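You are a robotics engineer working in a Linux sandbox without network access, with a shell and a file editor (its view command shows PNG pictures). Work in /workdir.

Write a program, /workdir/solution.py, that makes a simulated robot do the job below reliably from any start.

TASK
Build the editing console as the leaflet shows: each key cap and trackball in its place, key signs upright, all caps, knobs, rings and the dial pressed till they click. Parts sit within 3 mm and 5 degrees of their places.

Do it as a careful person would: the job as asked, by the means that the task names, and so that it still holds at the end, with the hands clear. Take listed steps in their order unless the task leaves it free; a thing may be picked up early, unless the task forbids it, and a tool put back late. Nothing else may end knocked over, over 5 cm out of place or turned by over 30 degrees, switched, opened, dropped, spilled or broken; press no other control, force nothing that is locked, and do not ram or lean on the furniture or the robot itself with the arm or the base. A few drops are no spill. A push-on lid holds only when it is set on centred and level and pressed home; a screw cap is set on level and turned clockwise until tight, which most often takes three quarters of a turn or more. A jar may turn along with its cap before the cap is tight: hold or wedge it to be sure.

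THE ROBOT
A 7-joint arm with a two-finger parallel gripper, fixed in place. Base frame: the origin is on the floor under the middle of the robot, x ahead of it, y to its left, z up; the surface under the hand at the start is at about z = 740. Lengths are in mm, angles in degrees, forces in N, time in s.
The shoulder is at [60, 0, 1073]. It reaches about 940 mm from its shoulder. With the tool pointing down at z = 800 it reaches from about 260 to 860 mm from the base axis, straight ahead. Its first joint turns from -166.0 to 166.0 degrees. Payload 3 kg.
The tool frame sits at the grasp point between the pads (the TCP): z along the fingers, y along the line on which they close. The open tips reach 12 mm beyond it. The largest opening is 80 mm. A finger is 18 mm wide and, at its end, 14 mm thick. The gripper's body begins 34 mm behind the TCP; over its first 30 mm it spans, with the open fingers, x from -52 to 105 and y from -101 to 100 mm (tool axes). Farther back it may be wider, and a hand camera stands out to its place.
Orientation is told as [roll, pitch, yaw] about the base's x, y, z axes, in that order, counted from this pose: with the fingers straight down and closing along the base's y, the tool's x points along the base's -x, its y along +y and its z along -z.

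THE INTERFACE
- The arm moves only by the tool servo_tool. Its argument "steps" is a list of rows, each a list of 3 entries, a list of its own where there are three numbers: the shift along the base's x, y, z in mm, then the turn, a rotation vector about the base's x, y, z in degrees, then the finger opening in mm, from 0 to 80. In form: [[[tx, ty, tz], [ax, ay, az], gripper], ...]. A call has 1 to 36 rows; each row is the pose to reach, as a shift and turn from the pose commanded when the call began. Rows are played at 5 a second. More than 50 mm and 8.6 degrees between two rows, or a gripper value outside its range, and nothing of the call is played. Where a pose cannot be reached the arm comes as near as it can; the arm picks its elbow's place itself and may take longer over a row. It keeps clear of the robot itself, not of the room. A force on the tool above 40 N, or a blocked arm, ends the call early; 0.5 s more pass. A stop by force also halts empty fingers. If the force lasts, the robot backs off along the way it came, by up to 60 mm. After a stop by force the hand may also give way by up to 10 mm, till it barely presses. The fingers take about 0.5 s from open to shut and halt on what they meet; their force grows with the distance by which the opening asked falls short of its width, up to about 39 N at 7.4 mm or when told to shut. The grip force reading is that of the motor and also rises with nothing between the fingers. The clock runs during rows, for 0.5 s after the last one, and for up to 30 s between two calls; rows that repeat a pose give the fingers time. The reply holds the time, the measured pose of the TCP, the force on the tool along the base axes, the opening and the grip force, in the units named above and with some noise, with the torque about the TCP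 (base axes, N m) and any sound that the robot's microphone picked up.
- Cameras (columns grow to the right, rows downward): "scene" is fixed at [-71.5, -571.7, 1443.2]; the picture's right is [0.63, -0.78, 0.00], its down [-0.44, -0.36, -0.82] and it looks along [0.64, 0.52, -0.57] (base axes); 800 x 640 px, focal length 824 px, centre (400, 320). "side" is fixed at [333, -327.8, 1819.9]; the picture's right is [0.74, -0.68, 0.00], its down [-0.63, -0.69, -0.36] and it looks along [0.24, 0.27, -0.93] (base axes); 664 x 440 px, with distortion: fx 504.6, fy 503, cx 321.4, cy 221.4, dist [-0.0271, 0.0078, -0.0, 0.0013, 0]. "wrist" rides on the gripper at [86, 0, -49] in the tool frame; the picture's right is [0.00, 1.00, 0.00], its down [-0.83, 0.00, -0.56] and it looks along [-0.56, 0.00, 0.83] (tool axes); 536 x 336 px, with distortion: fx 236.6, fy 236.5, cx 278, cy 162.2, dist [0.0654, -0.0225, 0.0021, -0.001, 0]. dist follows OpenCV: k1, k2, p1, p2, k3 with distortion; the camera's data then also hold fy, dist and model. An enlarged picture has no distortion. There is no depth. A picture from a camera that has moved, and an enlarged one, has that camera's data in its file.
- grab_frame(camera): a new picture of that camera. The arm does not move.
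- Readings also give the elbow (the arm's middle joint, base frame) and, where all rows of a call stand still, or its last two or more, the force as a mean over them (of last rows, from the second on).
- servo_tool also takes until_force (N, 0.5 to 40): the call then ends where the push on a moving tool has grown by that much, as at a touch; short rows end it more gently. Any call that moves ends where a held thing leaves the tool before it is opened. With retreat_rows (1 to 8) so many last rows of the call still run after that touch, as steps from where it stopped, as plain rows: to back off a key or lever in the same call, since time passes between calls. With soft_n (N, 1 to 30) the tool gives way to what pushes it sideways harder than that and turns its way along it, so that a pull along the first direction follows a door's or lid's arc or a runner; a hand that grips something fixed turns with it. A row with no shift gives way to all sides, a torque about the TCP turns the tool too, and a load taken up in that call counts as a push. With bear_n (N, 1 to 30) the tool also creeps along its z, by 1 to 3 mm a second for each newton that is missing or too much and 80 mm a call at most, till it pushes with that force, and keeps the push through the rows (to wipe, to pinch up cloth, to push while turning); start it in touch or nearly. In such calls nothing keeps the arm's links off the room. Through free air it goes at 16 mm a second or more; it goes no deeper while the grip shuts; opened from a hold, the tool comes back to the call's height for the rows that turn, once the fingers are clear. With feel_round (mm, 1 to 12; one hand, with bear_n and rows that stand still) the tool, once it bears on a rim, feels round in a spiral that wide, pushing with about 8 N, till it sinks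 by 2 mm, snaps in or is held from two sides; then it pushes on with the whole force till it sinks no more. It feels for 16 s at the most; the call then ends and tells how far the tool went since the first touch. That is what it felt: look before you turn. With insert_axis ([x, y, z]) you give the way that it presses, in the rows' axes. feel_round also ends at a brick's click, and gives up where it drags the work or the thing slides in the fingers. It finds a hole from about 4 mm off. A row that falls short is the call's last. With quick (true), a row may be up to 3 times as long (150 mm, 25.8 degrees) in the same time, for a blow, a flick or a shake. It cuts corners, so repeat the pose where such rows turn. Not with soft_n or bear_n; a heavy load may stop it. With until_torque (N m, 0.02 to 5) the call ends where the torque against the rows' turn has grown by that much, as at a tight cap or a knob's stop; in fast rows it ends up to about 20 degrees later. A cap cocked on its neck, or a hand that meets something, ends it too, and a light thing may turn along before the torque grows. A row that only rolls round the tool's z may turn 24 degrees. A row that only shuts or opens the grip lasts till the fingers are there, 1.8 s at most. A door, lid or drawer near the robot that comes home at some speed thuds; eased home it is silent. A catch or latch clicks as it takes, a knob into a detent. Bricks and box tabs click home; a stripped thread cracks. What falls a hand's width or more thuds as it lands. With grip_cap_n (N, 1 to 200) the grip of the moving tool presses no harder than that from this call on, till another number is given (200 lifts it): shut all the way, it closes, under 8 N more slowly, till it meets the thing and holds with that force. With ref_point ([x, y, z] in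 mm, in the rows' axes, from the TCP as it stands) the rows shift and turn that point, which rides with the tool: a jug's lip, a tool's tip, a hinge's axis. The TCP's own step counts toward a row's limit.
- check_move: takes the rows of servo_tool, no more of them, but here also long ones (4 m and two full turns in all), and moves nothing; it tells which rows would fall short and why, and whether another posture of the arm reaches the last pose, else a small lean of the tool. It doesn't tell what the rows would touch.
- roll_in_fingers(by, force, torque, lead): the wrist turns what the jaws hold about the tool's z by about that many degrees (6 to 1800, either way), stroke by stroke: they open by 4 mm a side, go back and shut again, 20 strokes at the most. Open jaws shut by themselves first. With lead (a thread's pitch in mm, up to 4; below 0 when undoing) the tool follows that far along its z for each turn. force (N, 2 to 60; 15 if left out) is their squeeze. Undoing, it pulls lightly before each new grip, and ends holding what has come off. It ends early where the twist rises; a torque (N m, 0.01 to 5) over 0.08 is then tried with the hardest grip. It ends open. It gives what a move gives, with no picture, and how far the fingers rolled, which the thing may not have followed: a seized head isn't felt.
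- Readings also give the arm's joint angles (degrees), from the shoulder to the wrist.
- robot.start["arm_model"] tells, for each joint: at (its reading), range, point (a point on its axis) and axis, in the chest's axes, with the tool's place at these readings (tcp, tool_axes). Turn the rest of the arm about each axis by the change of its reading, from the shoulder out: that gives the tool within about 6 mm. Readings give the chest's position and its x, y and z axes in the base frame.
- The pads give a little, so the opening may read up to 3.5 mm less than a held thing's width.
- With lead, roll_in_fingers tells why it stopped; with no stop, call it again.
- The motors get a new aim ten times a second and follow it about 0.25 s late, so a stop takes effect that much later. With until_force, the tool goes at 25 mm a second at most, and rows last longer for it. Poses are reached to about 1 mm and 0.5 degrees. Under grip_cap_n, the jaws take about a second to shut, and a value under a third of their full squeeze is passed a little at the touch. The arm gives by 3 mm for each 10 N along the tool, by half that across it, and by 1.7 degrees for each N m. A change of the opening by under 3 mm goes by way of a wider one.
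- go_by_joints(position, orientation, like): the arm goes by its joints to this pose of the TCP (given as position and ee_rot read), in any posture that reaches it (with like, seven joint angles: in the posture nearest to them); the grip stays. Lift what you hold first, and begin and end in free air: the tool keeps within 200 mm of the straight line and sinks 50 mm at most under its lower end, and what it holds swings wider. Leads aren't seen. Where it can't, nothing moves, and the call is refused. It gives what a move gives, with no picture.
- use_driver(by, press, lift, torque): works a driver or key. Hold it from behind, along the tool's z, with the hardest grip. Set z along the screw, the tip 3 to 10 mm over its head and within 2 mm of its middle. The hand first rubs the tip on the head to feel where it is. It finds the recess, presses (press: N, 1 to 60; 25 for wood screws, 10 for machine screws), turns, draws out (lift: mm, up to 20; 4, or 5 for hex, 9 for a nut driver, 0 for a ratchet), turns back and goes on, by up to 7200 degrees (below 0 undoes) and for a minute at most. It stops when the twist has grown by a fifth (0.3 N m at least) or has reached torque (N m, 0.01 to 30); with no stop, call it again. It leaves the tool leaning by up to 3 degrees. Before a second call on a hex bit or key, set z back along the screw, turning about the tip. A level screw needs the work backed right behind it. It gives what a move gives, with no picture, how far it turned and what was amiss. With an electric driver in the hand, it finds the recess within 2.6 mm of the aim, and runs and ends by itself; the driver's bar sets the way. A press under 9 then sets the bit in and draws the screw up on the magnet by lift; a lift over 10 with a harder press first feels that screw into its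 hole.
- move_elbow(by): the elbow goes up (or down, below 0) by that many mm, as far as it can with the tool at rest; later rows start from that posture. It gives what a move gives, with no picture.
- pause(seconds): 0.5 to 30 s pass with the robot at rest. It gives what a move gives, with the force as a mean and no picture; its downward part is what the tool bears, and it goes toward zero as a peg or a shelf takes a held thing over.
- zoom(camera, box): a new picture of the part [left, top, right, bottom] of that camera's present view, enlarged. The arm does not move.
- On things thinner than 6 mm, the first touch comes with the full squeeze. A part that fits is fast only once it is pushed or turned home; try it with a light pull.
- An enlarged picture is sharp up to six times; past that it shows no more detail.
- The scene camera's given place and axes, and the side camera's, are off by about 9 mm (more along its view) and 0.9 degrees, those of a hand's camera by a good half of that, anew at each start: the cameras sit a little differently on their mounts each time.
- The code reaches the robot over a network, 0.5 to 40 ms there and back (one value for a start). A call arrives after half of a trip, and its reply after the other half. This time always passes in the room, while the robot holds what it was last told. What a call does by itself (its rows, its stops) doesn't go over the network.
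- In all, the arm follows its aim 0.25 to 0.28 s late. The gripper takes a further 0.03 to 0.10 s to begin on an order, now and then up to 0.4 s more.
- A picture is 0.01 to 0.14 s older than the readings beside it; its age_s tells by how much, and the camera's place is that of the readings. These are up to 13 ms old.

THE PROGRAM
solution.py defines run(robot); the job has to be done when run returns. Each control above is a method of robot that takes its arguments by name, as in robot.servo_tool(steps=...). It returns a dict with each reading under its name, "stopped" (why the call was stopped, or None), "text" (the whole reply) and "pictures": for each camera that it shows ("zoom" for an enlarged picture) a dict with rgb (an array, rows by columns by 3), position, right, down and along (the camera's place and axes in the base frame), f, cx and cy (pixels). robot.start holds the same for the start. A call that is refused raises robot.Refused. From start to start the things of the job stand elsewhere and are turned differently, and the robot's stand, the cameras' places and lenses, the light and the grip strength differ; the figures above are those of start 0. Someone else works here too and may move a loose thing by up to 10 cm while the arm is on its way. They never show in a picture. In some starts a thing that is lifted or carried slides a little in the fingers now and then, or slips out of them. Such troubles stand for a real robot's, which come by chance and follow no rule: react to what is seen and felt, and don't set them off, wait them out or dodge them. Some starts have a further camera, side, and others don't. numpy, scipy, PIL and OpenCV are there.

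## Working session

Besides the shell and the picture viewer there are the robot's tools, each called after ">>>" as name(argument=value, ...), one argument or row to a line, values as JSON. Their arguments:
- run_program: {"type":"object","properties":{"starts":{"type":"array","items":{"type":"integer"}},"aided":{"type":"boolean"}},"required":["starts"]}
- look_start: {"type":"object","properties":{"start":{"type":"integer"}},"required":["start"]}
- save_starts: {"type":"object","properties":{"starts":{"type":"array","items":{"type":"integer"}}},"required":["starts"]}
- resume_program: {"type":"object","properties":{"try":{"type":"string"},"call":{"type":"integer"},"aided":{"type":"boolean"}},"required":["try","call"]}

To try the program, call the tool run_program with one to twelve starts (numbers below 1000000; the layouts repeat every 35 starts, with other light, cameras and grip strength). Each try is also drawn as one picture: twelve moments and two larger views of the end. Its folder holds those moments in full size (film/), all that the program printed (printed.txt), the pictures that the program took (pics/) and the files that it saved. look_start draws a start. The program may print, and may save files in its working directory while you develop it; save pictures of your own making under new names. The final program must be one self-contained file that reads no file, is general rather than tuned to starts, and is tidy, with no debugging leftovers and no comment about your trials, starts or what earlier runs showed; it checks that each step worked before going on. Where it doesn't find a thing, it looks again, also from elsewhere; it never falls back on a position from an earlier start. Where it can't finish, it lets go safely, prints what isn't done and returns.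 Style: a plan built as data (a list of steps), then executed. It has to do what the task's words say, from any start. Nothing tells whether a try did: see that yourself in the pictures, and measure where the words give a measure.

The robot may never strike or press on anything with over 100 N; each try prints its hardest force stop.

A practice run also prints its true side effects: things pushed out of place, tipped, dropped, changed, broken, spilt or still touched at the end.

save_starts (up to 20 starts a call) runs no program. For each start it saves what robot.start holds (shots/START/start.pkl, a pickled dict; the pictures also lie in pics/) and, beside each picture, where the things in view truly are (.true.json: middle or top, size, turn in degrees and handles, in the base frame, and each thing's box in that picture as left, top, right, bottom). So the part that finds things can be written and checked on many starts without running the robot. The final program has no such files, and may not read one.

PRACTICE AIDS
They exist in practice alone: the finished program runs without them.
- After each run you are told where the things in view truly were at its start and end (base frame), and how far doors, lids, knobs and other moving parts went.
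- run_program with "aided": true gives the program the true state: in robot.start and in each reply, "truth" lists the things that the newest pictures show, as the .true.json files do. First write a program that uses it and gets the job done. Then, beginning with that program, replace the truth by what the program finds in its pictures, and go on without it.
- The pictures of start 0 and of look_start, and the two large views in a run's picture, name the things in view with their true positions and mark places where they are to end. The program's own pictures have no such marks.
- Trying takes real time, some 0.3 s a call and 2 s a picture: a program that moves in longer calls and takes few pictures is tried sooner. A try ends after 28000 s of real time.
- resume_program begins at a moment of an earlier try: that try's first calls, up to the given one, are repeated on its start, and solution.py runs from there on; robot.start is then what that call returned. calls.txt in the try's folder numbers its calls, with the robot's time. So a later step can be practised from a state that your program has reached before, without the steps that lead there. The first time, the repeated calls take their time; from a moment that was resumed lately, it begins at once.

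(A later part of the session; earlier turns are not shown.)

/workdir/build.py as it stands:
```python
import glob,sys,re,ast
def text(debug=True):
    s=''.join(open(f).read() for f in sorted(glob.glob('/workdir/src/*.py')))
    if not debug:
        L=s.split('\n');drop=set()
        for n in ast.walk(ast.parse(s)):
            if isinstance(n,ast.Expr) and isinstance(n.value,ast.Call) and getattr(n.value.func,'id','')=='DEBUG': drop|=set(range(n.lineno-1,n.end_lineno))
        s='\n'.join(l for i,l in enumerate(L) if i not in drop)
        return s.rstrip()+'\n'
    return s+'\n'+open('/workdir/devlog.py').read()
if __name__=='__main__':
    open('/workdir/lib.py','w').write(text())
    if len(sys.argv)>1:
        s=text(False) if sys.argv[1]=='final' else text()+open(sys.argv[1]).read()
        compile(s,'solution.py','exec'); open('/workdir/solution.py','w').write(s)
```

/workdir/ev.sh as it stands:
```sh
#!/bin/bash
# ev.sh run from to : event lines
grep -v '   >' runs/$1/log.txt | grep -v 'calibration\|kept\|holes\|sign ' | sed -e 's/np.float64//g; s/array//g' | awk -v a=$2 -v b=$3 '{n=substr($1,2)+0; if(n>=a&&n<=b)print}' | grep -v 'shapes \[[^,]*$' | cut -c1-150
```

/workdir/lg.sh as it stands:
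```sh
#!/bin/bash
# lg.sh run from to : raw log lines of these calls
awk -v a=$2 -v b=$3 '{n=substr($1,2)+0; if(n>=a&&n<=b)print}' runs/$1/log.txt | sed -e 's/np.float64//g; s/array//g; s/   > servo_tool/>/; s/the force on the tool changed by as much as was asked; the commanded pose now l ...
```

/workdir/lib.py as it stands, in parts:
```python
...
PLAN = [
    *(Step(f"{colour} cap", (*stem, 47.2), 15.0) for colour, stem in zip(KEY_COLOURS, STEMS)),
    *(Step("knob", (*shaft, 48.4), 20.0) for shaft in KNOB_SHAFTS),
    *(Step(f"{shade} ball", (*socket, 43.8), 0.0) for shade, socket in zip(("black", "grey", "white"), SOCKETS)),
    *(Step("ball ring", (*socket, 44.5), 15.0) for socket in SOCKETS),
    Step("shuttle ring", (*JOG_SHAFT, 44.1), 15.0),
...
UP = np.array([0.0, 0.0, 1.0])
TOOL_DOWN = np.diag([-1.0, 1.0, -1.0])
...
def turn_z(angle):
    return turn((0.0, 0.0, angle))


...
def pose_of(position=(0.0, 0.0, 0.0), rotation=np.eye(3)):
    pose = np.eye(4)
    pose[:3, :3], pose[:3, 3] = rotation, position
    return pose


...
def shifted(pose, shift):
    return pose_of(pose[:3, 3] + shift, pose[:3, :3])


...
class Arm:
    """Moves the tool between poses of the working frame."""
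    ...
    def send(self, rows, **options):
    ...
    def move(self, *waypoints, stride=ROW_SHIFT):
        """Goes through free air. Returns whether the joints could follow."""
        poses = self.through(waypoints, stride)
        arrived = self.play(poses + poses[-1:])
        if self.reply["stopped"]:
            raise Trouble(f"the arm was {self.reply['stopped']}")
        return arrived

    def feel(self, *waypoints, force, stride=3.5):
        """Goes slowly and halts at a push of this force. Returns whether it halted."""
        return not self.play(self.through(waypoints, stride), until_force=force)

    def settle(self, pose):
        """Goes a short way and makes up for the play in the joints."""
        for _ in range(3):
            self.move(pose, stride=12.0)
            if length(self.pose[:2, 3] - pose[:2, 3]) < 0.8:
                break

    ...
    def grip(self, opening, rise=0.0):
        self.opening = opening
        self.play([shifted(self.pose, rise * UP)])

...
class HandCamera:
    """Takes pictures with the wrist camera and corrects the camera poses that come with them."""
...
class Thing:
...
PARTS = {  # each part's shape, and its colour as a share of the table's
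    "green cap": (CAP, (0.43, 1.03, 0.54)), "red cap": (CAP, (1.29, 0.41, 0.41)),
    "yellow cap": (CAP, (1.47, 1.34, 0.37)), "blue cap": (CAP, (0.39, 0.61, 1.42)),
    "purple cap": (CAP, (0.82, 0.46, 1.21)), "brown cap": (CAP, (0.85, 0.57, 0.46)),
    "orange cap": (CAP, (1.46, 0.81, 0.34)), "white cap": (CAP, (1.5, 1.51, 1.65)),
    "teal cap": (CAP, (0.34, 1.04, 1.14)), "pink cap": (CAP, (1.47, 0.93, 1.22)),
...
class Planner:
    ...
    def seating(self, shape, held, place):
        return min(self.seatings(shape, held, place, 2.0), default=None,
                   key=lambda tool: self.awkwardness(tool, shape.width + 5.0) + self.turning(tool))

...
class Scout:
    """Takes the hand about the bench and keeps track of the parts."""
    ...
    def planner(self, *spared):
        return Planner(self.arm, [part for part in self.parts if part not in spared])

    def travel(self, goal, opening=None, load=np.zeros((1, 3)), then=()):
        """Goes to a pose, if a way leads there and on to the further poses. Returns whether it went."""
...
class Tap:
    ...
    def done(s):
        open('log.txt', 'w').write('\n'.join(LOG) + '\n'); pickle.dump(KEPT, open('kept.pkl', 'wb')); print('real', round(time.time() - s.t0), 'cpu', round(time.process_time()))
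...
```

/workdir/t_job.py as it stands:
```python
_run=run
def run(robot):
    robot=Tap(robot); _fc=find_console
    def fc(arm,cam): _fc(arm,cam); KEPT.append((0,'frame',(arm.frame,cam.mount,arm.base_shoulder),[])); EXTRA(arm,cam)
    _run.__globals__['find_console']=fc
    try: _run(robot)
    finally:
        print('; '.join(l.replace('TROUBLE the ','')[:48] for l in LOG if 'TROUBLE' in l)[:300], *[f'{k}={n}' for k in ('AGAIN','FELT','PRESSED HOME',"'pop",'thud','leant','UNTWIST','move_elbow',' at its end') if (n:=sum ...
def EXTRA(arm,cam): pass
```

```bash
cd /workdir; cp -r src /tmp/src_026; for r in 60 54 63; do echo == $r; grep -h calibration runs/026_start$r/log.txt | tail -1; grep -h "\] touch\|FELT\|DONE\|drift\|\] pressed\|SLID" runs/026_start$r/log.txt | sed -e 's/np.float64//g; s/array//g; s/stopped in row 2: //' | cut -c1-62 | awk '{printf "%s | ", $0} /DONE/{print ""}' | sed 's/  */ /g' | cut -c1-300; done
```

```text
== 60
[20] calibration [ 3.6   1.25  1.9  -0.2   0.16 -0.87  4.71  1.34 -0.39  1.  ] 0.11 [10, 8, 7, 10, 10, 7, 10, 10, 10]
[75] touch [-0.37 0.05 0.3 ] | [77] pressed True [-0.27 0.05 0.3 ] | [80] DONE green cap | 
[94] touch [ 0.2 -0.1 -0.7] | [96] pressed True [ 0.4 0. -0.7] | [99] DONE red cap | 
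[114] touch [ 0.5 -0.09 0.4 ] | [116] pressed True [ 0.5 -0.09 0.4 ] | [119] DONE yellow cap | 
[131] in hand [ 0. 0.16 -1.14] 0.0 s=0.35; [-0.79 0.16 -2. | [133] touch [ 0.61 0.09 -0.41] | [135] pressed True [ 0.61 0.09 -0.41] | [138] DONE blue cap | 
[149] in hand [ 0. -0.13 -0.99] 0.0 s=0.65; [-0.16 -0.15 -0. | [152] touch [-0.29 0.34 1.11] | [154] pressed True [ 0.61 -0.16 -0.19] | [157] DONE purple cap | 
[173] touch [-0.1 0.15 -1.3 ] | [175] pressed True [-0.1 0.05 -1.3 ] | [178] DONE brown cap | 
[191] touch [0.9 0.01 4.09] | [192] FELT [0.1 0.71 0.09] it sank and bears again, or is hel | [194] pressed True [ 0.2 0.81 -0.01] | [197] DONE orange cap | 
[199] drift (([0.51, 0.05]), (0.07698769659088228)) #45 | [214] touch [-0.42 -2.91 5.61] | [215] FELT [-0.62 0.39 0.31] it sank and bears again, or is | [217] pressed True [-0.52 0.39 0.31] | [220] DONE white cap | 
[222] drift (([0.04, 0.33]), (0.14179070747713002)) #51 | [237] touch [ 0.84 -1.3 2.99] | [238] FELT [ 0.14 -0.2 -1.21] it sank and bears again, or is | [240] pressed True [ 0.14 -0.2 -1.21] | [243] DONE teal cap | 
[245] drift (([0.14, 0.14]), (0.14129926330893142)) #57 | [257] in hand [ 0. 0.14 -0.55] 0.0 s=0.66; [-3.41 0.12 1. | [259] touch [0.54 0.15 3.73] | [260] FELT [ 0.04 3.25 -1.77] it sank and bears again, or is | [262] pressed True [ 0.04 3.25 -1.77] | [265] DONE pink cap | 
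[267] drift (([0.2 , 0.14]), (0.2360204485400389)) #63 | [280] touch [0.13 0.41 0.9 ] | [282] pressed True [ 0.03 0.21 -0.5 ] | [285] DONE knob | 
[301] touch [1.33 0.1 8.1 ] | [302] FELT [ 0.83 0.2 -1.5 ] it sank and bears again, or is | [304] pressed True [ 0.93 0.2 -1.7 ] | [307] DONE knob | 
[309] drift (([0.81, 0.01]), (0.19688257174625656)) #74 | [325] touch [-0.58 -0.6 0.6 ] | [328] DONE black ball | 
[343] touch [0.31 1.74 0.19] | [346] DONE grey ball | 
[361] touch [ 0.5 1.5 -0.41] | [364] DONE white ball | 
[378] touch [-1.82 -0.51 3.4 ] | [379] FELT [-0.72 -0.01 -0.1 ] it sank and bears again, or is | [381] pressed True [-0.72 -0.01 -0.1 ] | [384] DONE ball ring | 
[386] drift (([0.4 , 0.18]), (0.2908881695366627)) #95 | [436] touch [-0.08 0.62 3.3 ] | [437] FELT [-0.98 0.52 0. ] it sank and bears again, or is | [439] pressed True [-0.98 0.52 0. ] | [442] DONE ball ring | 
[446] drift (([ 0.5 , -0.12]), (0.3184034243430619)) #108 | [463] touch [-1.11 -0.54 2.87] | [464] FELT [-0.11 0.46 -1.13] it sank and bears again, or is | [466] pressed True [-0.01 0.46 -1.23] | [469] DONE ball ring | 
[472] drift (([ 0.43, -0.14]), (0.3242828734016526)) #114 | [488] touch [0.06 0.46 0. ] | [490] pressed True [0.16 0.46 0. ] | [493] DONE shuttle ring | 
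[509] touch [-0.62 -0.59 9.61] | [510] FELT [-0.12 0.21 -0.09] it sank and bears again, or is | [512] pressed True [-0.02 0.11 -0.19] | [515] DONE dial | 
== 54
[20] calibration [ 1.66  0.7   4.13 -0.32 -0.15  0.29  4.35  1.66  0.34  0.03] 0.13 [10, 9, 7, 10, 10, 7, 10, 10, 10]
[92] touch [-0.26 0.2 -0.9 ] | [94] pressed True [-0.16 0.3 -1.1 ] | [97] DONE green cap | 
[131] touch [-0.09 -0.2 -0.51] | [133] pressed True [ 0.11 -0.2 -0.51] | [136] DONE red cap | 
[152] touch [ 0.69 -2.12 4.31] | [153] FELT [-0.01 -0.32 -1.19] it sank and bears again, or is | [155] pressed True [ 0.09 -0.42 -1.19] | [158] DONE yellow cap | 
[160] drift (([-1.29, -0.18]), (0.5176619808029232)) #31 | [174] touch [ 0.08 0.2 -0.2 ] | [176] pressed True [ 0.08 0.2 -0.2 ] | [179] DONE blue cap | 
[194] touch [-0.26 0.23 0.39] | [196] pressed True [-0.26 0.13 0.19] | [199] DONE purple cap | 
[214] touch [1.08 0.74 3.8 ] | [215] FELT [-0.12 0.14 -0.8 ] it sank and bears again, or is | [217] pressed True [-0.02 0.14 -0.8 ] | [220] DONE brown cap | 
[223] drift (([-1.26, -0. ]), (0.480193315697361)) #47 | [243] touch [-0.5 0.35 0.2 ] | [245] pressed True [-0.4 0.35 0.2 ] | [248] DONE orange cap | 
[262] in hand [0. 0.12 0.47] 0.0 s=0.45; [-0.07 0.03 -1.86] | [264] touch [ 0.37 -0.25 4.26] | [265] FELT [-0.33 0.55 -0.24] it sank and bears again, or is | [267] pressed True [-0.23 0.55 -0.24] | [270] DONE white cap | 
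[272] drift (([-1.39, -0.01]), (0.5257527984517849)) #58 | [287] touch [-0.6 0.32 -0.4 ] | [289] pressed True [-0.4 0.42 -0.3 ] | [292] DONE teal cap | 
[309] touch [-0.34 0.34 -0.6 ] | [311] pressed True [-0.34 0.24 -0.7 ] | [314] DONE pink cap | 
[331] touch [-0.14 -0.34 8.9 ] | [332] FELT [-1.54 -0.44 0.2 ] it sank and bears again, or is | [334] pressed True [-1.04 -0.34 -1.2 ] | [337] DONE knob | 
[339] drift (([-2.15, -0.04]), (0.3774879775527903)) #74 | [356] touch [0.43 0.1 0.6 ] | [358] pressed True [ 0.03 -0.1 -0.5 ] | [361] DONE knob | 
[375] touch [ 1.46 -1.91 0.74] | [378] DONE black ball | 
[397] touch [-0.68 -0.01 2.36] | [400] DONE grey ball | 
[417] touch [-0.35 -1. 0.6 ] | [420] DONE white ball | 
[439] touch [-0.15 0.21 -0.1 ] | [441] pressed True [-0.05 0.01 -0.2 ] | [444] DONE ball ring | 
[459] touch [0. 0.15 0.1 ] | [461] pressed True [0.1 0.15 0.1 ] | [464] DONE ball ring | 
[480] touch [-0.16 0.01 0.13] | [482] pressed True [-0.16 0.01 0.13] | [485] DONE ball ring | 
[502] touch [-0.11 -0.08 -0.19] | [504] pressed True [-0.01 -0.08 -0.19] | [507] DONE shuttle ring | 
[520] in hand [0. 0.08 0.74] 0.0 s=0.39; [-4.87 -0.39 -3.75] | [550] touch [-1.61 -0.3 10. ] | [551] FELT [-0.41 0.2 1.5 ] it sank and bears again, or is | [553] pressed True [0.19 0.1 0. ] | [556] DONE dial | 
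== 63
[18] calibration [ 1.61 -1.56 -0.95 -0.37  0.33  0.26 -0.89  2.78  0.35 -0.05] 0.14 [8, 7, 10, 10, 7, 10, 10, 10]
[74] touch [-0.13 0.2 -0.91] | [76] pressed True [-0.03 0.2 -1.01] | [79] DONE green cap | 
[94] touch [-0.2 0.11 0.19] | [96] pressed True [-0.1 0.21 0.19] | [99] DONE red cap | 
[143] touch [ 0.13 0.04 -0.2 ] | [145] pressed True [ 0.13 0.04 -0.2 ] | [148] DONE yellow cap | 
[163] touch [ 0.17 -0.21 0.45] | [165] pressed True [ 0.17 -0.21 0.35] | [168] DONE blue cap | 
[184] touch [ 0.4 -0.07 -0.4 ] | [186] pressed True [ 0.3 -0.17 -0.6 ] | [189] DONE purple cap | 
[202] touch [-0.56 0.05 0.5 ] | [204] pressed True [-0.46 0.05 0.5 ] | [207] DONE brown cap | 
[223] touch [ 0.1 -0.57 -0.44] | [225] pressed True [ 0.2 -0.57 -0.44] | [228] DONE orange cap | 
[231] drift (([ 0.33, -0.06]), (0.06707714651947128)) #52 | [246] touch [-0.12 -0.06 0. ] | [248] pressed True [-0.12 -0.06 0. ] | [253] drift (([-2.61, 0.25]), (0.7659338565951577)) #58 | [257] DONE white cap | 
[272] touch [-0.16 -0.39 0.4 ] | [274] pressed True [-0.06 -0.39 0.4 ] | [277] DONE teal cap | 
[291] touch [ 0.19 -0.06 0.3 ] | [293] pressed True [ 0.29 -0.06 0.3 ] | [296] DONE pink cap | 
[312] touch [0.32 1.03 9.81] | [313] FELT [ 0.62 0.03 -0.59] it sank and bears again, or is | [315] pressed True [ 1.42 0.03 -1.29] | [318] DONE knob | 
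[320] drift (([-2.39, -0.2 ]), (0.8608011737684309)) #76 | [333] touch [ 0.73 -0.4 -1.11] | [335] pressed True [ 0.93 -0.4 -2.51] | [338] DONE knob | 
[340] drift (([-2.06, 0.31]), (0.8389051551875115)) #82 | [357] touch [ 1.43 0.79 -0.2 ] | [360] DONE black ball | 
[374] touch [-0.13 -0.36 -0.91] | [377] DONE grey ball | 
[391] touch [-1.38 0.29 -0.41] | [394] DONE white ball | 
[408] in hand [ 0. -0.05 1.33] 0.0 s=0.35; [ 2.1 -0.35 1. | [411] touch [-0.9 -0.87 -0.13] | [413] pressed True [-0.9 -0.87 -0.13] | [416] DONE ball ring | 
[430] touch [ 0.44 -0.8 3.5 ] | [431] FELT [-0.56 -0.41 -0.2 ] it sank and bears again, or is | [433] pressed True [-0.46 -0.41 -0.2 ] | [436] DONE ball ring | 
[439] drift (([-2.55, -0.19]), (0.9199964662374128)) #108 | [475] touch [-0.1 0.38 -0.15] | [477] pressed True [-0.1 0.28 -0.15] | [480] DONE ball ring | 
[495] touch [-0.14 -0.15 4.61] | [496] FELT [0.06 0.35 0.01] it sank and bears again, or is hel | [498] pressed True [0.16 0.25 0.01] | [501] DONE shuttle ring | 
[503] drift (([-2.68, -0.18]), (0.8384357158562151)) #122 | [519] touch [ 0.51 -0.54 1.49] | [521] pressed True [ 0.41 -0.04 0.19] | [524] DONE dial | 
```

```bash
cd /workdir && ./lg.sh 026_start63 244 251 200; ./lg.sh 026_start54 150 157 200;  ./ev.sh 026_start52 425 475; for r in 53 60; do n=$(grep "passed its limit" runs/026_start$r/log.txt | head -1 | sed 's/\[\([0-9]*\)\].*/\1/'); ./lg.sh 026_start$r $((n-2)) $((n+1)) 190; done
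```

```text
[244] > 3 [  0.2   0.6 -18. ]  t 313.40 [695.2, -65.6, 808.9] [-0.2, 0.1, -90.3] F [-0.1, 1.0, -0.8] w 19.20 41.30  
[245] > 2 [-0.9 -0.6  0.2]  t 314.30 [693.9, -66.3, 808.9] [-0.2, 0.1, -89.8] F [0.7, 0.5, -0.6] w 19.20 41.30  
[246] > 6 [  0.4   0.1 -17.8] {'until_force': 5.0} t 316.30 [694.2, -66.3, 794.1] [0.2, 0.0, -89.8] F [0.1, 1.5, 0.1] w 19.20 41.20 stopped in row 6: FORCE {'heard': 'snap'}
[246] touch [-0.12 -0.06  0.  ]
[247] > 7 [0. 0. 0.] {'bear_n': 15.0} t 318.20 [694.2, -66.3, 794.1] [0.2, 0.1, -90.1] F [-5.4, 3.3, 15.9] w 19.20 41.10  {'mean force': [-5.22, 3.11, 14.36]}
[248] > 3 [0. 0. 0.] {'bear_n': 3.0} t 319.40 [694.2, -66.3, 794.1] [0.1, 0.1, -90.1] F [2.2, 2.5, 2.4] w 19.20 41.30  {'mean force': [-0.44, 2.72, 4.79]}
[248] pressed True [-0.12 -0.06  0.  ]
[249] > 1 [0. 0. 1.]  t 320.60 [693.2, -67.1, 793.4] [0.1, 0.1, -90.0] F [-0.6, 0.2, -0.3] w 25.90 0.20  
[250] > 3 [-0.1  0.  50. ]  t 321.80 [693.0, -67.8, 843.5] [0.1, 0.1, -90.1] F [-0.3, -0.3, -0.5] w 25.50 0.00  
[251] sees white cap [-0.58  0.2   0.  ] 1.41 0.33 #57
[251] AGAIN white cap
[150] > 2 [ 1.  -0.5  0.5]  t 204.20 [687.2, -65.3, 811.1] [0.3, 0.2, -90.0] F [-0.4, -0.2, -0.8] w 19.30 40.00  
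[151] > 2 [-1.   0.2 -0.6]  t 205.10 [685.7, -64.5, 810.8] [-0.2, 0.1, -90.0] F [-0.1, 0.1, -0.1] w 19.30 40.00  
[152] > 7 [  0.5  -0.6 -18.3] {'until_force': 5.0} t 207.00 [686.9, -67.2, 799.8] [-0.2, 0.1, -90.0] F [-0.9, -1.0, 0.9] w 19.30 40.60 stopped in row 7: FORCE 
[152] touch [ 0.69 -2.12  4.31]
[153] > 2 [0. 0. 0.] {'bear_n': 9.0} t 209.00 [686.2, -65.4, 794.3] [0.1, 0.2, -89.8] F [0.1, 0.7, -0.4] w 19.30 40.40 stopped in row 2: it sank and bears again, or is held from two sides; the command
[153] FELT [-0.01 -0.32 -1.19] stopped in row 2: it sank and bears again, or is held from two sides; the commanded pose is now the measured one
[154] > 7 [0. 0. 0.] {'bear_n': 15.0} t 210.90 [686.3, -65.5, 794.2] [0.2, 0.0, -89.8] F [-5.8, -1.1, 14.5] w 19.30 39.80  {'mean force': [-6.23, 0.75, 14.15]}
[155] > 3 [0. 0. 0.] {'bear_n': 3.0} t 212.10 [686.3, -65.5, 794.3] [0.2, 0.1, -89.8] F [-0.7, -0.4, 2.9] w 19.30 39.70  {'mean force': [-1.87, 0.28, 4.95]}
[155] pressed True [ 0.09 -0.42 -1.19]
[156] > 1 [0. 0. 1.]  t 213.30 [686.4, -65.1, 794.6] [0.2, 0.1, -89.8] F [0.6, 0.3, 0.2] w 25.40 0.00  
[157] > 3 [-0.2 -0.  48.7]  t 214.50 [684.9, -64.2, 842.4] [0.2, 0.1, -89.8] F [0.6, -0.2, 0.2] w 25.40 0.00  
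[426] examine <ball ring? [ 148.4 -384.     7.6] tilt 0 yaw -0 s=0.84 c=0.6> -> <? [ 148.3 -383.6    7.9] tilt 0 yaw -0 s=0.78 c=0.0> #102
[426] is <ball ring [ 148.3 -383.6    7.9] tilt 0 yaw -0 s=0.78 c=0.8> True 2 #103
[428] grasp [-6.  0.  8.] pitch 30.00 (([-21.22, -21.21,   0.  ]), (134.98888291203446)) 65.00
[431] sees ball ring [-0.11 -0.15  0.  ] 0.00 0.90 #104
[432] TROUBLE the hand met something above the ball ring
[439] examine <ball ring [ 148.3 -383.6    7.9] tilt 0 yaw -0 s=0.78 c=0.8> -> <? [ 148.1 -384.2    7.9] tilt 0 yaw -0 s=0.90 c=0.0> #105
[439] is <ball ring [ 148.1 -384.2    7.9] tilt 0 yaw -0 s=0.90 c=1.0> True 2 #106
[441] grasp [6. 0. 8.] pitch -30.00 (([-21.22, -21.21,   0.  ]), (-45.014236262866724)) 65.00
[443] sees ball ring [-0.55  1.05  0.  ] 0.03 0.72 #107
[447] TROUBLE the part slipped out of the fingers
[453] survey (70.0, 255.0, -420.0, -140.0) 4 #108
[458] examine <ball ring? [ 152.7 -389.7    7.2] tilt 0 yaw -0 s=0.85 c=0.8> -> <? [ 152.4 -389.4    7.5] tilt 0 yaw 0 s=0.90 c=0.0> #109
[458] is <ball ring [ 152.4 -389.4    7.5] tilt 0 yaw 0 s=0.90 c=0.8> True 2 #110
[460] grasp [ 3.  0. 11.] pitch -18.00 (([-12.73, -12.73,   0.  ]), (-44.997165567021526)) 65.00
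[463] sees ball ring [-0.13  0.21  0.  ] 0.00 0.80 #111
[469] in hand [ 0.   -0.22  0.26] 0.0 s=0.78; [ 0.2  -0.21  0.12] 0.0 s=0.78;  #112
[472] touch [-0.19 -0.17  0.19]
[474] pressed True [-0.09 -0.17  0.19]
[302] > 14 [-317.7  256.2   11.3]  t 394.60 [450.8, 344.5, 774.4] [0.0, 6.3, 139.8] F [0.1, -0.4, -0.4] w 19.70 32.30  
[302] aside [-165.  225.    0.] True ((6.000000001056275), 0.0, (0.0)) (([-3.86, -4.6 ,  0.  ]), (139.99999999806988))
[303] > 5 [ -0.7   0.5 -17.5] {'until_force': 4.0} t 396.20 [449.8, 345.0, 757.4] [0.0, 6.3, 139.8] F [-0.3, -1.1, 0.2] w 19.70 32.10  
[304] > 7 [ 0.3  0.  -5.5] {'until_force': 3.0} t 398.20 [450.0, 346.0, 753.2] [0.0, 5.6, 140.3] F [-1.0, 0.1, -0.6] w 19.70 31.60 stopped in row 7: the force on the tool passed its limit at
[305] > 1 [0. 0. 1.]  t 399.50 [450.1, 346.1, 754.2] [0.0, 5.6, 140.3] F [0.6, -0.6, 0.0] w 29.50 0.00  
[261] > 7 [0. 0. 0.] {'bear_n': 15.0} t 352.70 [694.2, -89.7, 794.2] [-0.5, 3.6, 90.4] F [-6.9, -0.2, 14.5] w 19.60 37.00  {'mean force': [-6.34, 0.44, 14.01]}
[262] > 3 [0. 0. 0.] {'bear_n': 3.0} t 353.90 [694.2, -89.6, 794.2] [-0.4, 3.5, 90.4] F [0.1, -0.1, 2.4] w 19.60 37.40  {'mean force': [-2.32, -0.03, 5.11]}
[262] pressed True [ 0.04  3.25 -1.77]
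[263] > 1 [0. 0. 1.]  t 354.70 [693.9, -88.9, 793.9] [-0.2, 3.4, 90.4] F [-0.8, 0.5, -0.3] w 25.50 0.20 stopped in row 1: the force on the tool passed its limit at 40 N (the readings are fro
[264] > 3 [-0.2 -0.  48.7]  t 355.80 [691.3, -88.6, 841.2] [-0.2, 3.4, 90.4] F [0.7, 0.3, -0.6] w 25.50 0.00  
```

```bash
cd /workdir && ls runs | head -40 | tr '\n' ' '; grep -l "snap" runs/0[01]*/printed.txt | head; cat t_e2.py | head -60; python3 -c "
import json,glob
f=glob.glob('shots/0/pics/*.true.json')[0]; d=json.load(open(f)); print(d.keys()); print(d['things'][3])"
```

```text
003_start0 004_start0 005_start0 006_start19 006_start26 007_start0 007_start10 007_start11 007_start12 007_start15 007_start19 007_start23 007_start26 007_start3 007_start30 007_start31 007_start6 008_start0 009_start0 010_start0 011_start0 012_start0 013_start0 014_start15 015_start0 015_start11 015_start15 015_start23 015_start26 015_start31 016_start26 017_start0 018_start0 019_start0 020_start0 021_start11 021_start15 021_start23 021_start26 021_start31 runs/018_start0/printed.txt
runs/019_start0/printed.txt
def pack(v): return dict(rgb=v.rgb.astype(np.uint8),f=v.focal[0],fy=v.focal[1],cx=v.centre[0]+.5,cy=v.centre[1]+.5,dist=v.dist,pose=v.pose)
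CUBE=np.array(list(itertools.product((-1,1),repeat=3)))
def settle(arm,pose,tol=.25):
    for i in range(5):
        e=pose[:3,3]-arm.pose[:3,3]; a=length(turn_vector(pose[:3,:3]@arm.pose[:3,:3].T)); DEBUG('err',e,a)
        if length(e)<tol and a<.3: break
        arm.play([pose])
def grip(arm,w,**k):
    arm.opening=w; arm.reply=arm.robot.servo_tool(steps=[[[0,0,0],[0,0,0],w]],**k)
def true_pose(arm,t): return pose_of(apply(inverse(arm.frame),t['centre'])+(0,0,1),turn_z(t['yaw']-heading(arm.frame[:,0])+90))
def scene_zoom(arm,P,h=60,cam='scene'):
    p=arm.robot.start['pictures'][cam]; v=View(p,inverse(arm.frame)@camera_pose(p)); u,w=v.project(P)
    return arm.robot.zoom(camera=cam,box=[int(max(0,u-h*1.25)),int(max(0,w-h)),int(u+h*1.25),int(w+h)])
def run(robot):
    robot=Tap(robot); out={}
    try:
        arm=Arm(robot); cam=HandCamera(arm); find_console(arm,cam)
        out['frame']=arm.frame; out['mount']=cam.mount
        B=lambda P:apply(inverse(arm.frame),P)
        for name,sh,P,S,z0,up,yaw in (('knob',KNOB,[453,282,749],(50,-60),61,7,0),('ball',BALL,[439,-234,757],(-48,43),54,7,0),('ring',BALL_RING,[747,-281,756],(-48,43),56,6,0),
                             ('bring',SHUTTLE_RING,[772,32,757],(-48,-114),52,6,0),('dial',DIAL,[735,-375,753],(-48,-114),67,13,0)):
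            p=pose_of(B(P)); P=p[:3,3]; vs=[]
            for dy,sl in ((50,42),(-30,22)):
                arm.move(cam.facing(P,220,tool_rotation(yaw+dy),sl)); vs.append(cam.view(P+CUBE*(sh.radius+4)))
            p=refine(sh,p,vs,freedom=(1,1,1,0,0,0)); DEBUG(name,P,p[:3,3],[support(sh,p,v) for v in vs])
            g=pose_of(p[:3,3]+(0,0,up),tool_rotation(yaw))
            arm.opening=2*sh.radius+10; arm.move(shifted(g,(0,0,35))); arm.move(g); settle(arm,g,.8)
            grip(arm,0)
            held=inverse(arm.pose)@p
            arm.move(shifted(g,(0,0,80)))
            S=np.r_[S,0]
            goal=pose_of(S+(0,0,z0),turn_z(-60))
            arm.move(shifted(goal,(0,0,30))@inverse(held))
            v=cam.view(apply(arm.pose@held,CUBE*(sh.radius+4))); out[name+'_held']=(pack(v),arm.pose,held,arm.reply['grip_width'])
            DEBUG('held',held[:3,3],(inverse(arm.pose)@refine(sh,arm.pose@held,[v],(1,.7,.5,.3)))[:3,3])
            held[1,3]=0
            g=goal@inverse(held)
            arm.move(g); arm.move(g)
            for i in range(20):
                arm.reply=robot.servo_tool(steps=[[[0,0,-1.5],[0,0,0],0]])
                DEBUG('cap at',(arm.pose@held)[:3,3]-S,arm.reply['wrist_force'],arm.reply.get('heard',''))
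                if abs(arm.reply['wrist_force'][2])>(22 if name!='ball' else 3): break
            scene_zoom(arm,S+(0,0,45))
            grip(arm,2*sh.radius+8)
            C=S+(0,0,(arm.pose@held)[2,3])
            arm.move(shifted(g,(0,0,60))); vs=[]
            for y,sl in ((-60,15),(0,45),(70,45)):
                arm.move(cam.facing(C,200,tool_rotation(y),sl)); vs.append(cam.view(C+CUBE*(sh.radius+4)))
            q=refine(sh,pose_of(C),vs); DEBUG('placed',q[:3,3]-S,turn_vector(q[:3,:3]),[support(sh,q,v) for v in vs]); out[name]=[q]+[pack(v) for v in vs]
    finally:
        pickle.dump(out,open('meas.pkl','wb')); robot.done()
dict_keys(['time_s', 'things'])
{'name': 'green key cap', 'centre': [605.0, 306.0, 755.0], 'size': [20.0, 20.0, 13.0], 'yaw': 106.0, 'tilt': 0, 'foot_top_z': [749.0, 762.0], 'box': [343, 167, 358, 183]}
```

```bash
cd /workdir && python3 - <<'E'
import pickle,numpy as np
K=pickle.load(open('runs/026_start60/kept.pkl','rb'))
open('t_pull.py','w').write('''
def run(robot):
    robot=Tap(robot)
    arm=Arm(robot); arm.frame=np.array(%r)@pose_of((0.43,-0.14,0),turn_z(0.32))
    scout=Scout(arm,HandCamera(arm))
    scout.parts=[Thing(PARTS[s.part][0],pose_of(s.place),name=s.part,fitted=True) for s in PLAN]
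    def tr():
        r=robot.grab_frame(camera='scene'); t=r['truth']; t=t['things'] if isinstance(t,dict) else t
        print([(x['name'][:6],x['centre'][2],*x['foot_top_z']) for x in t if 'track' not in x['name']][:13:3])
    try:
        tr(); out=[]
        for s,part in list(zip(PLAN,scout.parts))[::-1]:
            if not s.push: continue
            tool=scout.planner(part).seating(part.shape,pose_of((0,0,9.),TOOL_DOWN@turn_z(90)),s.place)
            if tool is None or not scout.travel(shifted(tool,32*UP),part.shape.width+7,then=[tool]): out.append((s.part,'skip')); continue
            arm.settle(shifted(tool,20*UP)); arm.feel(tool,force=5); arm.settle(tool); arm.grip(0.0)
            heard=str(arm.reply.get('heard','')); F=[]
            for k in range(5):
                if heard: break
                arm.send([[[0,0,1.0],[0,0,0],0.0]]); heard+=str(arm.reply.get('heard','')); F.append(arm.reply['wrist_force'][2])
            out.append((s.part,heard,F))
            arm.grip(part.shape.width+7); arm.move(shifted(tool,50*UP))
        print(out); arm.move(shifted(arm.pose,(0,200,150))); tr()
    finally: robot.done()
'''%K[0][2][0].tolist())
E
python3 build.py t_pull.py; tail -2 runs/026_start60/calls.txt | cut -c1-100
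```

```text
515 663.5 s zoom
516 664.9 s servo_tool
```

>>> resume_program(
  try="026_start60",
  call=516,
  aided=true,
)

```text
start 60: the program ran to its end; ended at 869 s after 180 calls; force stops 1, the hardest at 40 N; side effects: none; picture: runs/027_start60/film.png
truly, at the start (base frame, mm): black trackball middle [681.0, -338.0, 766.0], turned -14.0 degrees; grey trackball middle [735.0, -295.0, 766.0], turned 90.0 degrees; white trackball middle [490.0, -447.0, 757.0], turned -59.0 degrees; green key cap middle [795.0, 75.0, 755.0], turned -78.0 degrees; red key cap middle [704.0, 168.0, 755.0], turned 66.0 degrees; yellow key cap middle [468.0, 175.0, 746.0], turned -75.0 degrees; blue key cap middle [816.0, 189.0, 755.0], turned 19.0 degrees; purple key cap middle [786.0, -135.0, 755.0], turned 2.0 degrees; brown key cap middle [651.0, 189.0, 755.0], turned 120.0 degrees; orange key cap middle [533.0, 1.0, 746.0], turned -20.0 degrees; white key cap middle [523.0, 252.0, 746.0], turned 157.0 degrees; teal key cap middle [642.0, 241.0, 755.0], turned 21.0 degrees; pink key cap middle [486.0, 89.0, 746.0], turned 152.0 degrees; silver ball ring middle [540.0, -364.0, 753.0], turned -47.0 degrees; silver ball ring middle [689.0, -412.0, 756.0], turned -24.0 degrees; silver ball ring middle [809.0, -379.0, 756.0], turned -3.0 degrees
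truly, at the end (base frame, mm): black trackball middle [616.0, 37.0, 784.0], turned -15.0 degrees; grey trackball middle [616.0, -37.0, 784.0], turned 90.0 degrees; white trackball middle [618.0, -111.0, 784.0], turned -57.0 degrees; green key cap middle [736.0, 55.0, 789.0], turned -90.0 degrees; red key cap middle [736.0, 19.0, 789.0], turned -88.0 degrees; yellow key cap middle [736.0, -17.0, 789.0], turned -90.0 degrees; blue key cap middle [736.0, -53.0, 787.0], turned -90.0 degrees; purple key cap middle [737.0, -89.0, 789.0], turned -89.0 degrees; brown key cap middle [694.0, 55.0, 787.0], turned -90.0 degrees; orange key cap middle [694.0, 19.0, 789.0], turned -90.0 degrees; white key cap middle [694.0, -17.0, 789.0], turned -90.0 degrees; teal key cap middle [694.0, -53.0, 789.0], turned -90.0 degrees; pink key cap middle [694.0, -89.0, 789.0], turned -90.0 degrees; silver ball ring middle [617.0, -111.0, 786.0], turned -58.0 degrees; silver ball ring middle [617.0, 37.0, 786.0], turned -23.0 degrees; silver ball ring middle [617.0, -37.0, 786.0], turned 4.0 degrees
[('green ', 788.0, 781.0, 794.0), ('blue k', 788.0, 781.0, 794.0), ('orange', 788.0, 781.0, 794.0), ('pink k', 788.0, 781.0, 794.0), ('silver', 785.0, 777.0, 792.0)]
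[('dial', '', [4.0, 1.4, -1.0, -1.5, -3.9]), ('shuttle ring', 'pop', [-2.7, -0.1]), ('ball ring', 'pop', [-0.7]), ('ball ring', 'pop', [0.4]), ('ball ring', 'pop', [-5.1, 0.0]), ('knob', 'pop', [-2.3, -2.9, -3.7, -6.3, -0.8]), ('knob', 'pop', [-1.4, -1.5, -2.2, -1.5]), ('pink cap', 'pop', [0.5, -1.5, -0.8]), ('teal cap', 'pop', [0.5]), ('white cap', 'pop', [-2.1, -0.7]), ('orange cap', 'pop', [0.5, -2.1, 0.8]), ('brown cap', 'pop', []), ('purple cap', 'pop', [-0.3]), ('blue cap', 'pop', []), ('yellow cap', 'pop', [-3.6, -4.4, 0.6]), ('red cap', 'pop', [-4.6, -0.1]), ('green cap', 'pop', [-0.8, 0.3])]
[('green ', 789.0, 782.0, 795.0), ('blue k', 787.0, 781.0, 794.0), ('orange', 789.0, 782.0, 795.0), ('pink k', 789.0, 782.0, 795.0), ('silver', 786.0, 778.0, 793.0)]
real 325 cpu 2
```

```bash
cd /workdir; python3 build.py t_job.py; for d in runs/02[356]_start*; do echo -n "$(basename $d):$(grep -c "'heard': 'snap'" $d/log.txt)-$(grep -c "'heard': 'pop'" $d/log.txt) "; done; echo; cat runs/02[356]_start*/log.txt | grep -o "'heard': '[^']*'" | sort | uniq -c; grep "PRESSED HOME" runs/02[356]_start*/log.txt; for r in 026_start51 026_start52; do n=$(grep "'pop" runs/$r/log.txt | head -1 | sed 's/\[\([0-9]*\)\].*/\1/'); ./lg.sh $r $((n-1)) $((n+2)) 400 | sed 's/ t [0-9.]* .* F/ F/' | cut -c1-220; done
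```

```text
023_start36:14-0 023_start37:17-0 023_start38:17-0 023_start39:17-0 023_start40:18-1 023_start42:18-1 023_start43:17-0 023_start44:12-0 023_start45:12-0 023_start47:12-0 023_start48:17-0 023_start50:17-0 025_start11:18-1 025_start31:17-0 025_start36:18-1 025_start44:17-0 025_start45:17-0 025_start47:17-0 026_start49:17-0 026_start51:18-1 026_start52:18-1 026_start53:17-0 026_start54:17-0 026_start55:17-0 026_start56:17-0 026_start57:17-0 026_start59:17-0 026_start60:17-0 026_start62:17-0 026_start63:17-0 
      6 'heard': 'pop'
    498 'heard': 'snap'
runs/023_start48/log.txt:[433] PRESSED HOME True [0.46 0.29 0.3 ]
runs/025_start11/log.txt:[659] PRESSED HOME True [-0.15 -0.66 -0.14]
runs/025_start36/log.txt:[431] PRESSED HOME True [0.94 1.58 0.26]
runs/025_start44/log.txt:[471] PRESSED HOME True [-1.07 -0.68 -0.22]
runs/025_start47/log.txt:[498] PRESSED HOME True [1.67 0.14 0.66]
runs/026_start51/log.txt:[431] PRESSED HOME True [-0.4  -0.33  0.47]
[417] > 7 [0. 0. 0.] {'bear_n': 15.0} F [-6.7, 0.2, 17.8] w 53.70 20.20  {'mean force': [-5.29, -0.41, 13.15]}
[418] > 3 [0. 0. 0.] {'bear_n': 3.0} F [-1.3, -0.9, 2.8] w 53.70 20.40  {'mean force': [-1.39, -0.31, 4.82], 'heard': 'pop'}
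[418] pressed False [ 0.68 -0.31 -1.6 ]
[419] > 1 [0. 0. 1.]  F [-0.7, 0.3, 4.2] w 60.90 0.10  
[420] > 3 [ 0.   0.  53.4]  F [0.1, 0.3, -0.2] w 61.30 0.10  
[297] > 7 [0. 0. 0.] {'bear_n': 15.0} F [-5.8, 0.5, 12.7] w 19.30 41.80  {'mean force': [-6.01, 0.41, 13.75], 'heard': 'snap'}
[298] > 3 [0. 0. 0.] {'bear_n': 3.0} F [-0.1, 0.2, 2.4] w 19.30 42.40  {'mean force': [-1.64, 0.07, 4.87], 'heard': 'pop'}
[298] pressed False [0.07 0.08 0.19]
[299] > 1 [0. 0. 1.]  F [0.2, -1.4, 0.4] w 25.30 0.00  {'heard': 'snap'}
[300] > 2 [ 0.   0.  45.5]  F [0.1, 0.2, -0.7] w 25.30 0.00  
```

```bash
cd /workdir && for d in runs/02[356]_start*; do r=$(basename $d); for n in $(grep "TROUBLE.*slip" $d/log.txt | sed 's/\[\([0-9]*\)\].*/\1/'); do echo "== $r"; ./ev.sh $r $((n-14)) $n | grep "\] is " | tail -1 | cut -c1-70;  ./lg.sh $r $n $n 150 | head -1; ./ev.sh $r $n $((n+60)) | grep "\] is " | head -1 | cut -c1-70; done; done; cat runs/02[356]_start*/log.txt | grep "'heard'" | grep -vc servo_tool
```

```text
== 023_start40
[312] is <teal cap [-180.   215.2    6.5] tilt 0 yaw 156 s=0.85 c=0.4>
[318] > 24 [ 208.8 -189.    72.7]  t 430.40 [490.4, 284.8, 841.0] [0.1, 0.1, 24.6] F [0.9, -0.8, -0.7] w 0.00 29.30 stopped in row 9: the held thing l
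[326] is <teal cap [-200.3  192.6    6.6] tilt 0 yaw 112 s=0.80 c=0.7>
== 023_start47
[84] is <red cap [154.7   0.2  15.5] tilt 0 yaw -133 s=0.89 c=0.4> Tru
[90] > 22 [-61.4  70.8  78.1]  t 131.10 [732.0, -34.0, 839.7] [-0.5, -0.3, 32.2] F [-1.1, 0.7, 0.5] w 0.10 23.80 stopped in row 17: the held thing lef
[99] is <red cap [130.3  33.4  15.5] tilt 0 yaw 157 s=0.88 c=0.2> True
== 025_start47
[222] is <orange cap [-162.5   49.6    6.6] tilt 0 yaw 155 s=0.91 c=0.
[231] > 23 [190.3  46.6  72.6]  t 303.10 [628.9, 13.5, 839.8] [-0.5, 0.1, -77.5] F [0.8, 1.0, -1.6] w 0.00 23.20 stopped in row 21: the held thing lef
[243] is <orange cap [-31.7  83.2  43.4] tilt 0 yaw 48 s=0.91 c=0.1> T
== 025_start47
[305] is <pink cap [-123.7  286.2   10.5] tilt 28 yaw -157 s=0.74 c=0.
[314] > 22 [ 123.7 -235.7   78.2]  t 408.50 [525.8, 131.3, 836.4] [-7.3, -9.1, 62.6] F [0.4, -0.1, 0.3] w 0.00 22.60 stopped in row 10: the held thing
[329] is <pink cap [-187.   254.    10.2] tilt 89 yaw -160 s=0.86 c=0.
== 026_start52
[439] is <ball ring [ 148.1 -384.2    7.9] tilt 0 yaw -0 s=0.90 c=1.0>
[447] > 19 [-179.6  100.    28.7]  t 561.10 [721.1, -393.6, 839.7] [-3.3, -22.3, -20.2] F [0.2, -1.4, -0.3] w 0.00 29.00 stopped in row 7: the held th
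[458] is <ball ring [ 152.4 -389.4    7.5] tilt 0 yaw 0 s=0.90 c=0.8> 
== 026_start57
[164] is <brown cap [-194.9  161.7    6.5] tilt 0 yaw -67 s=0.85 c=0.3
[172] > 13 [224.2 -26.3  72.7]  t 222.10 [745.0, 105.1, 827.4] [-0.3, 0.7, 0.3] F [0.7, -0.5, -1.1] w 0.00 23.20 stopped in row 13: the held thing lef
[185] is <brown cap [-52.4 152.5  44.9] tilt 11 yaw -26 s=0.86 c=0.5> 
== 026_start60
[391] is <ball ring [ 144.5 -299.1   16.5] tilt 0 yaw 90 s=0.88 c=0.6>
[399] > 13 [-192.4  342.1   60. ]  t 517.70 [734.4, -241.8, 842.3] [-0.3, 18.4, 144.1] F [2.0, 3.1, 2.1] w 0.00 25.90 stopped in row 7: the held thing
[422] is <ball ring [ 146.  -295.3   16.5] tilt 0 yaw -0 s=0.84 c=0.6>
0
```

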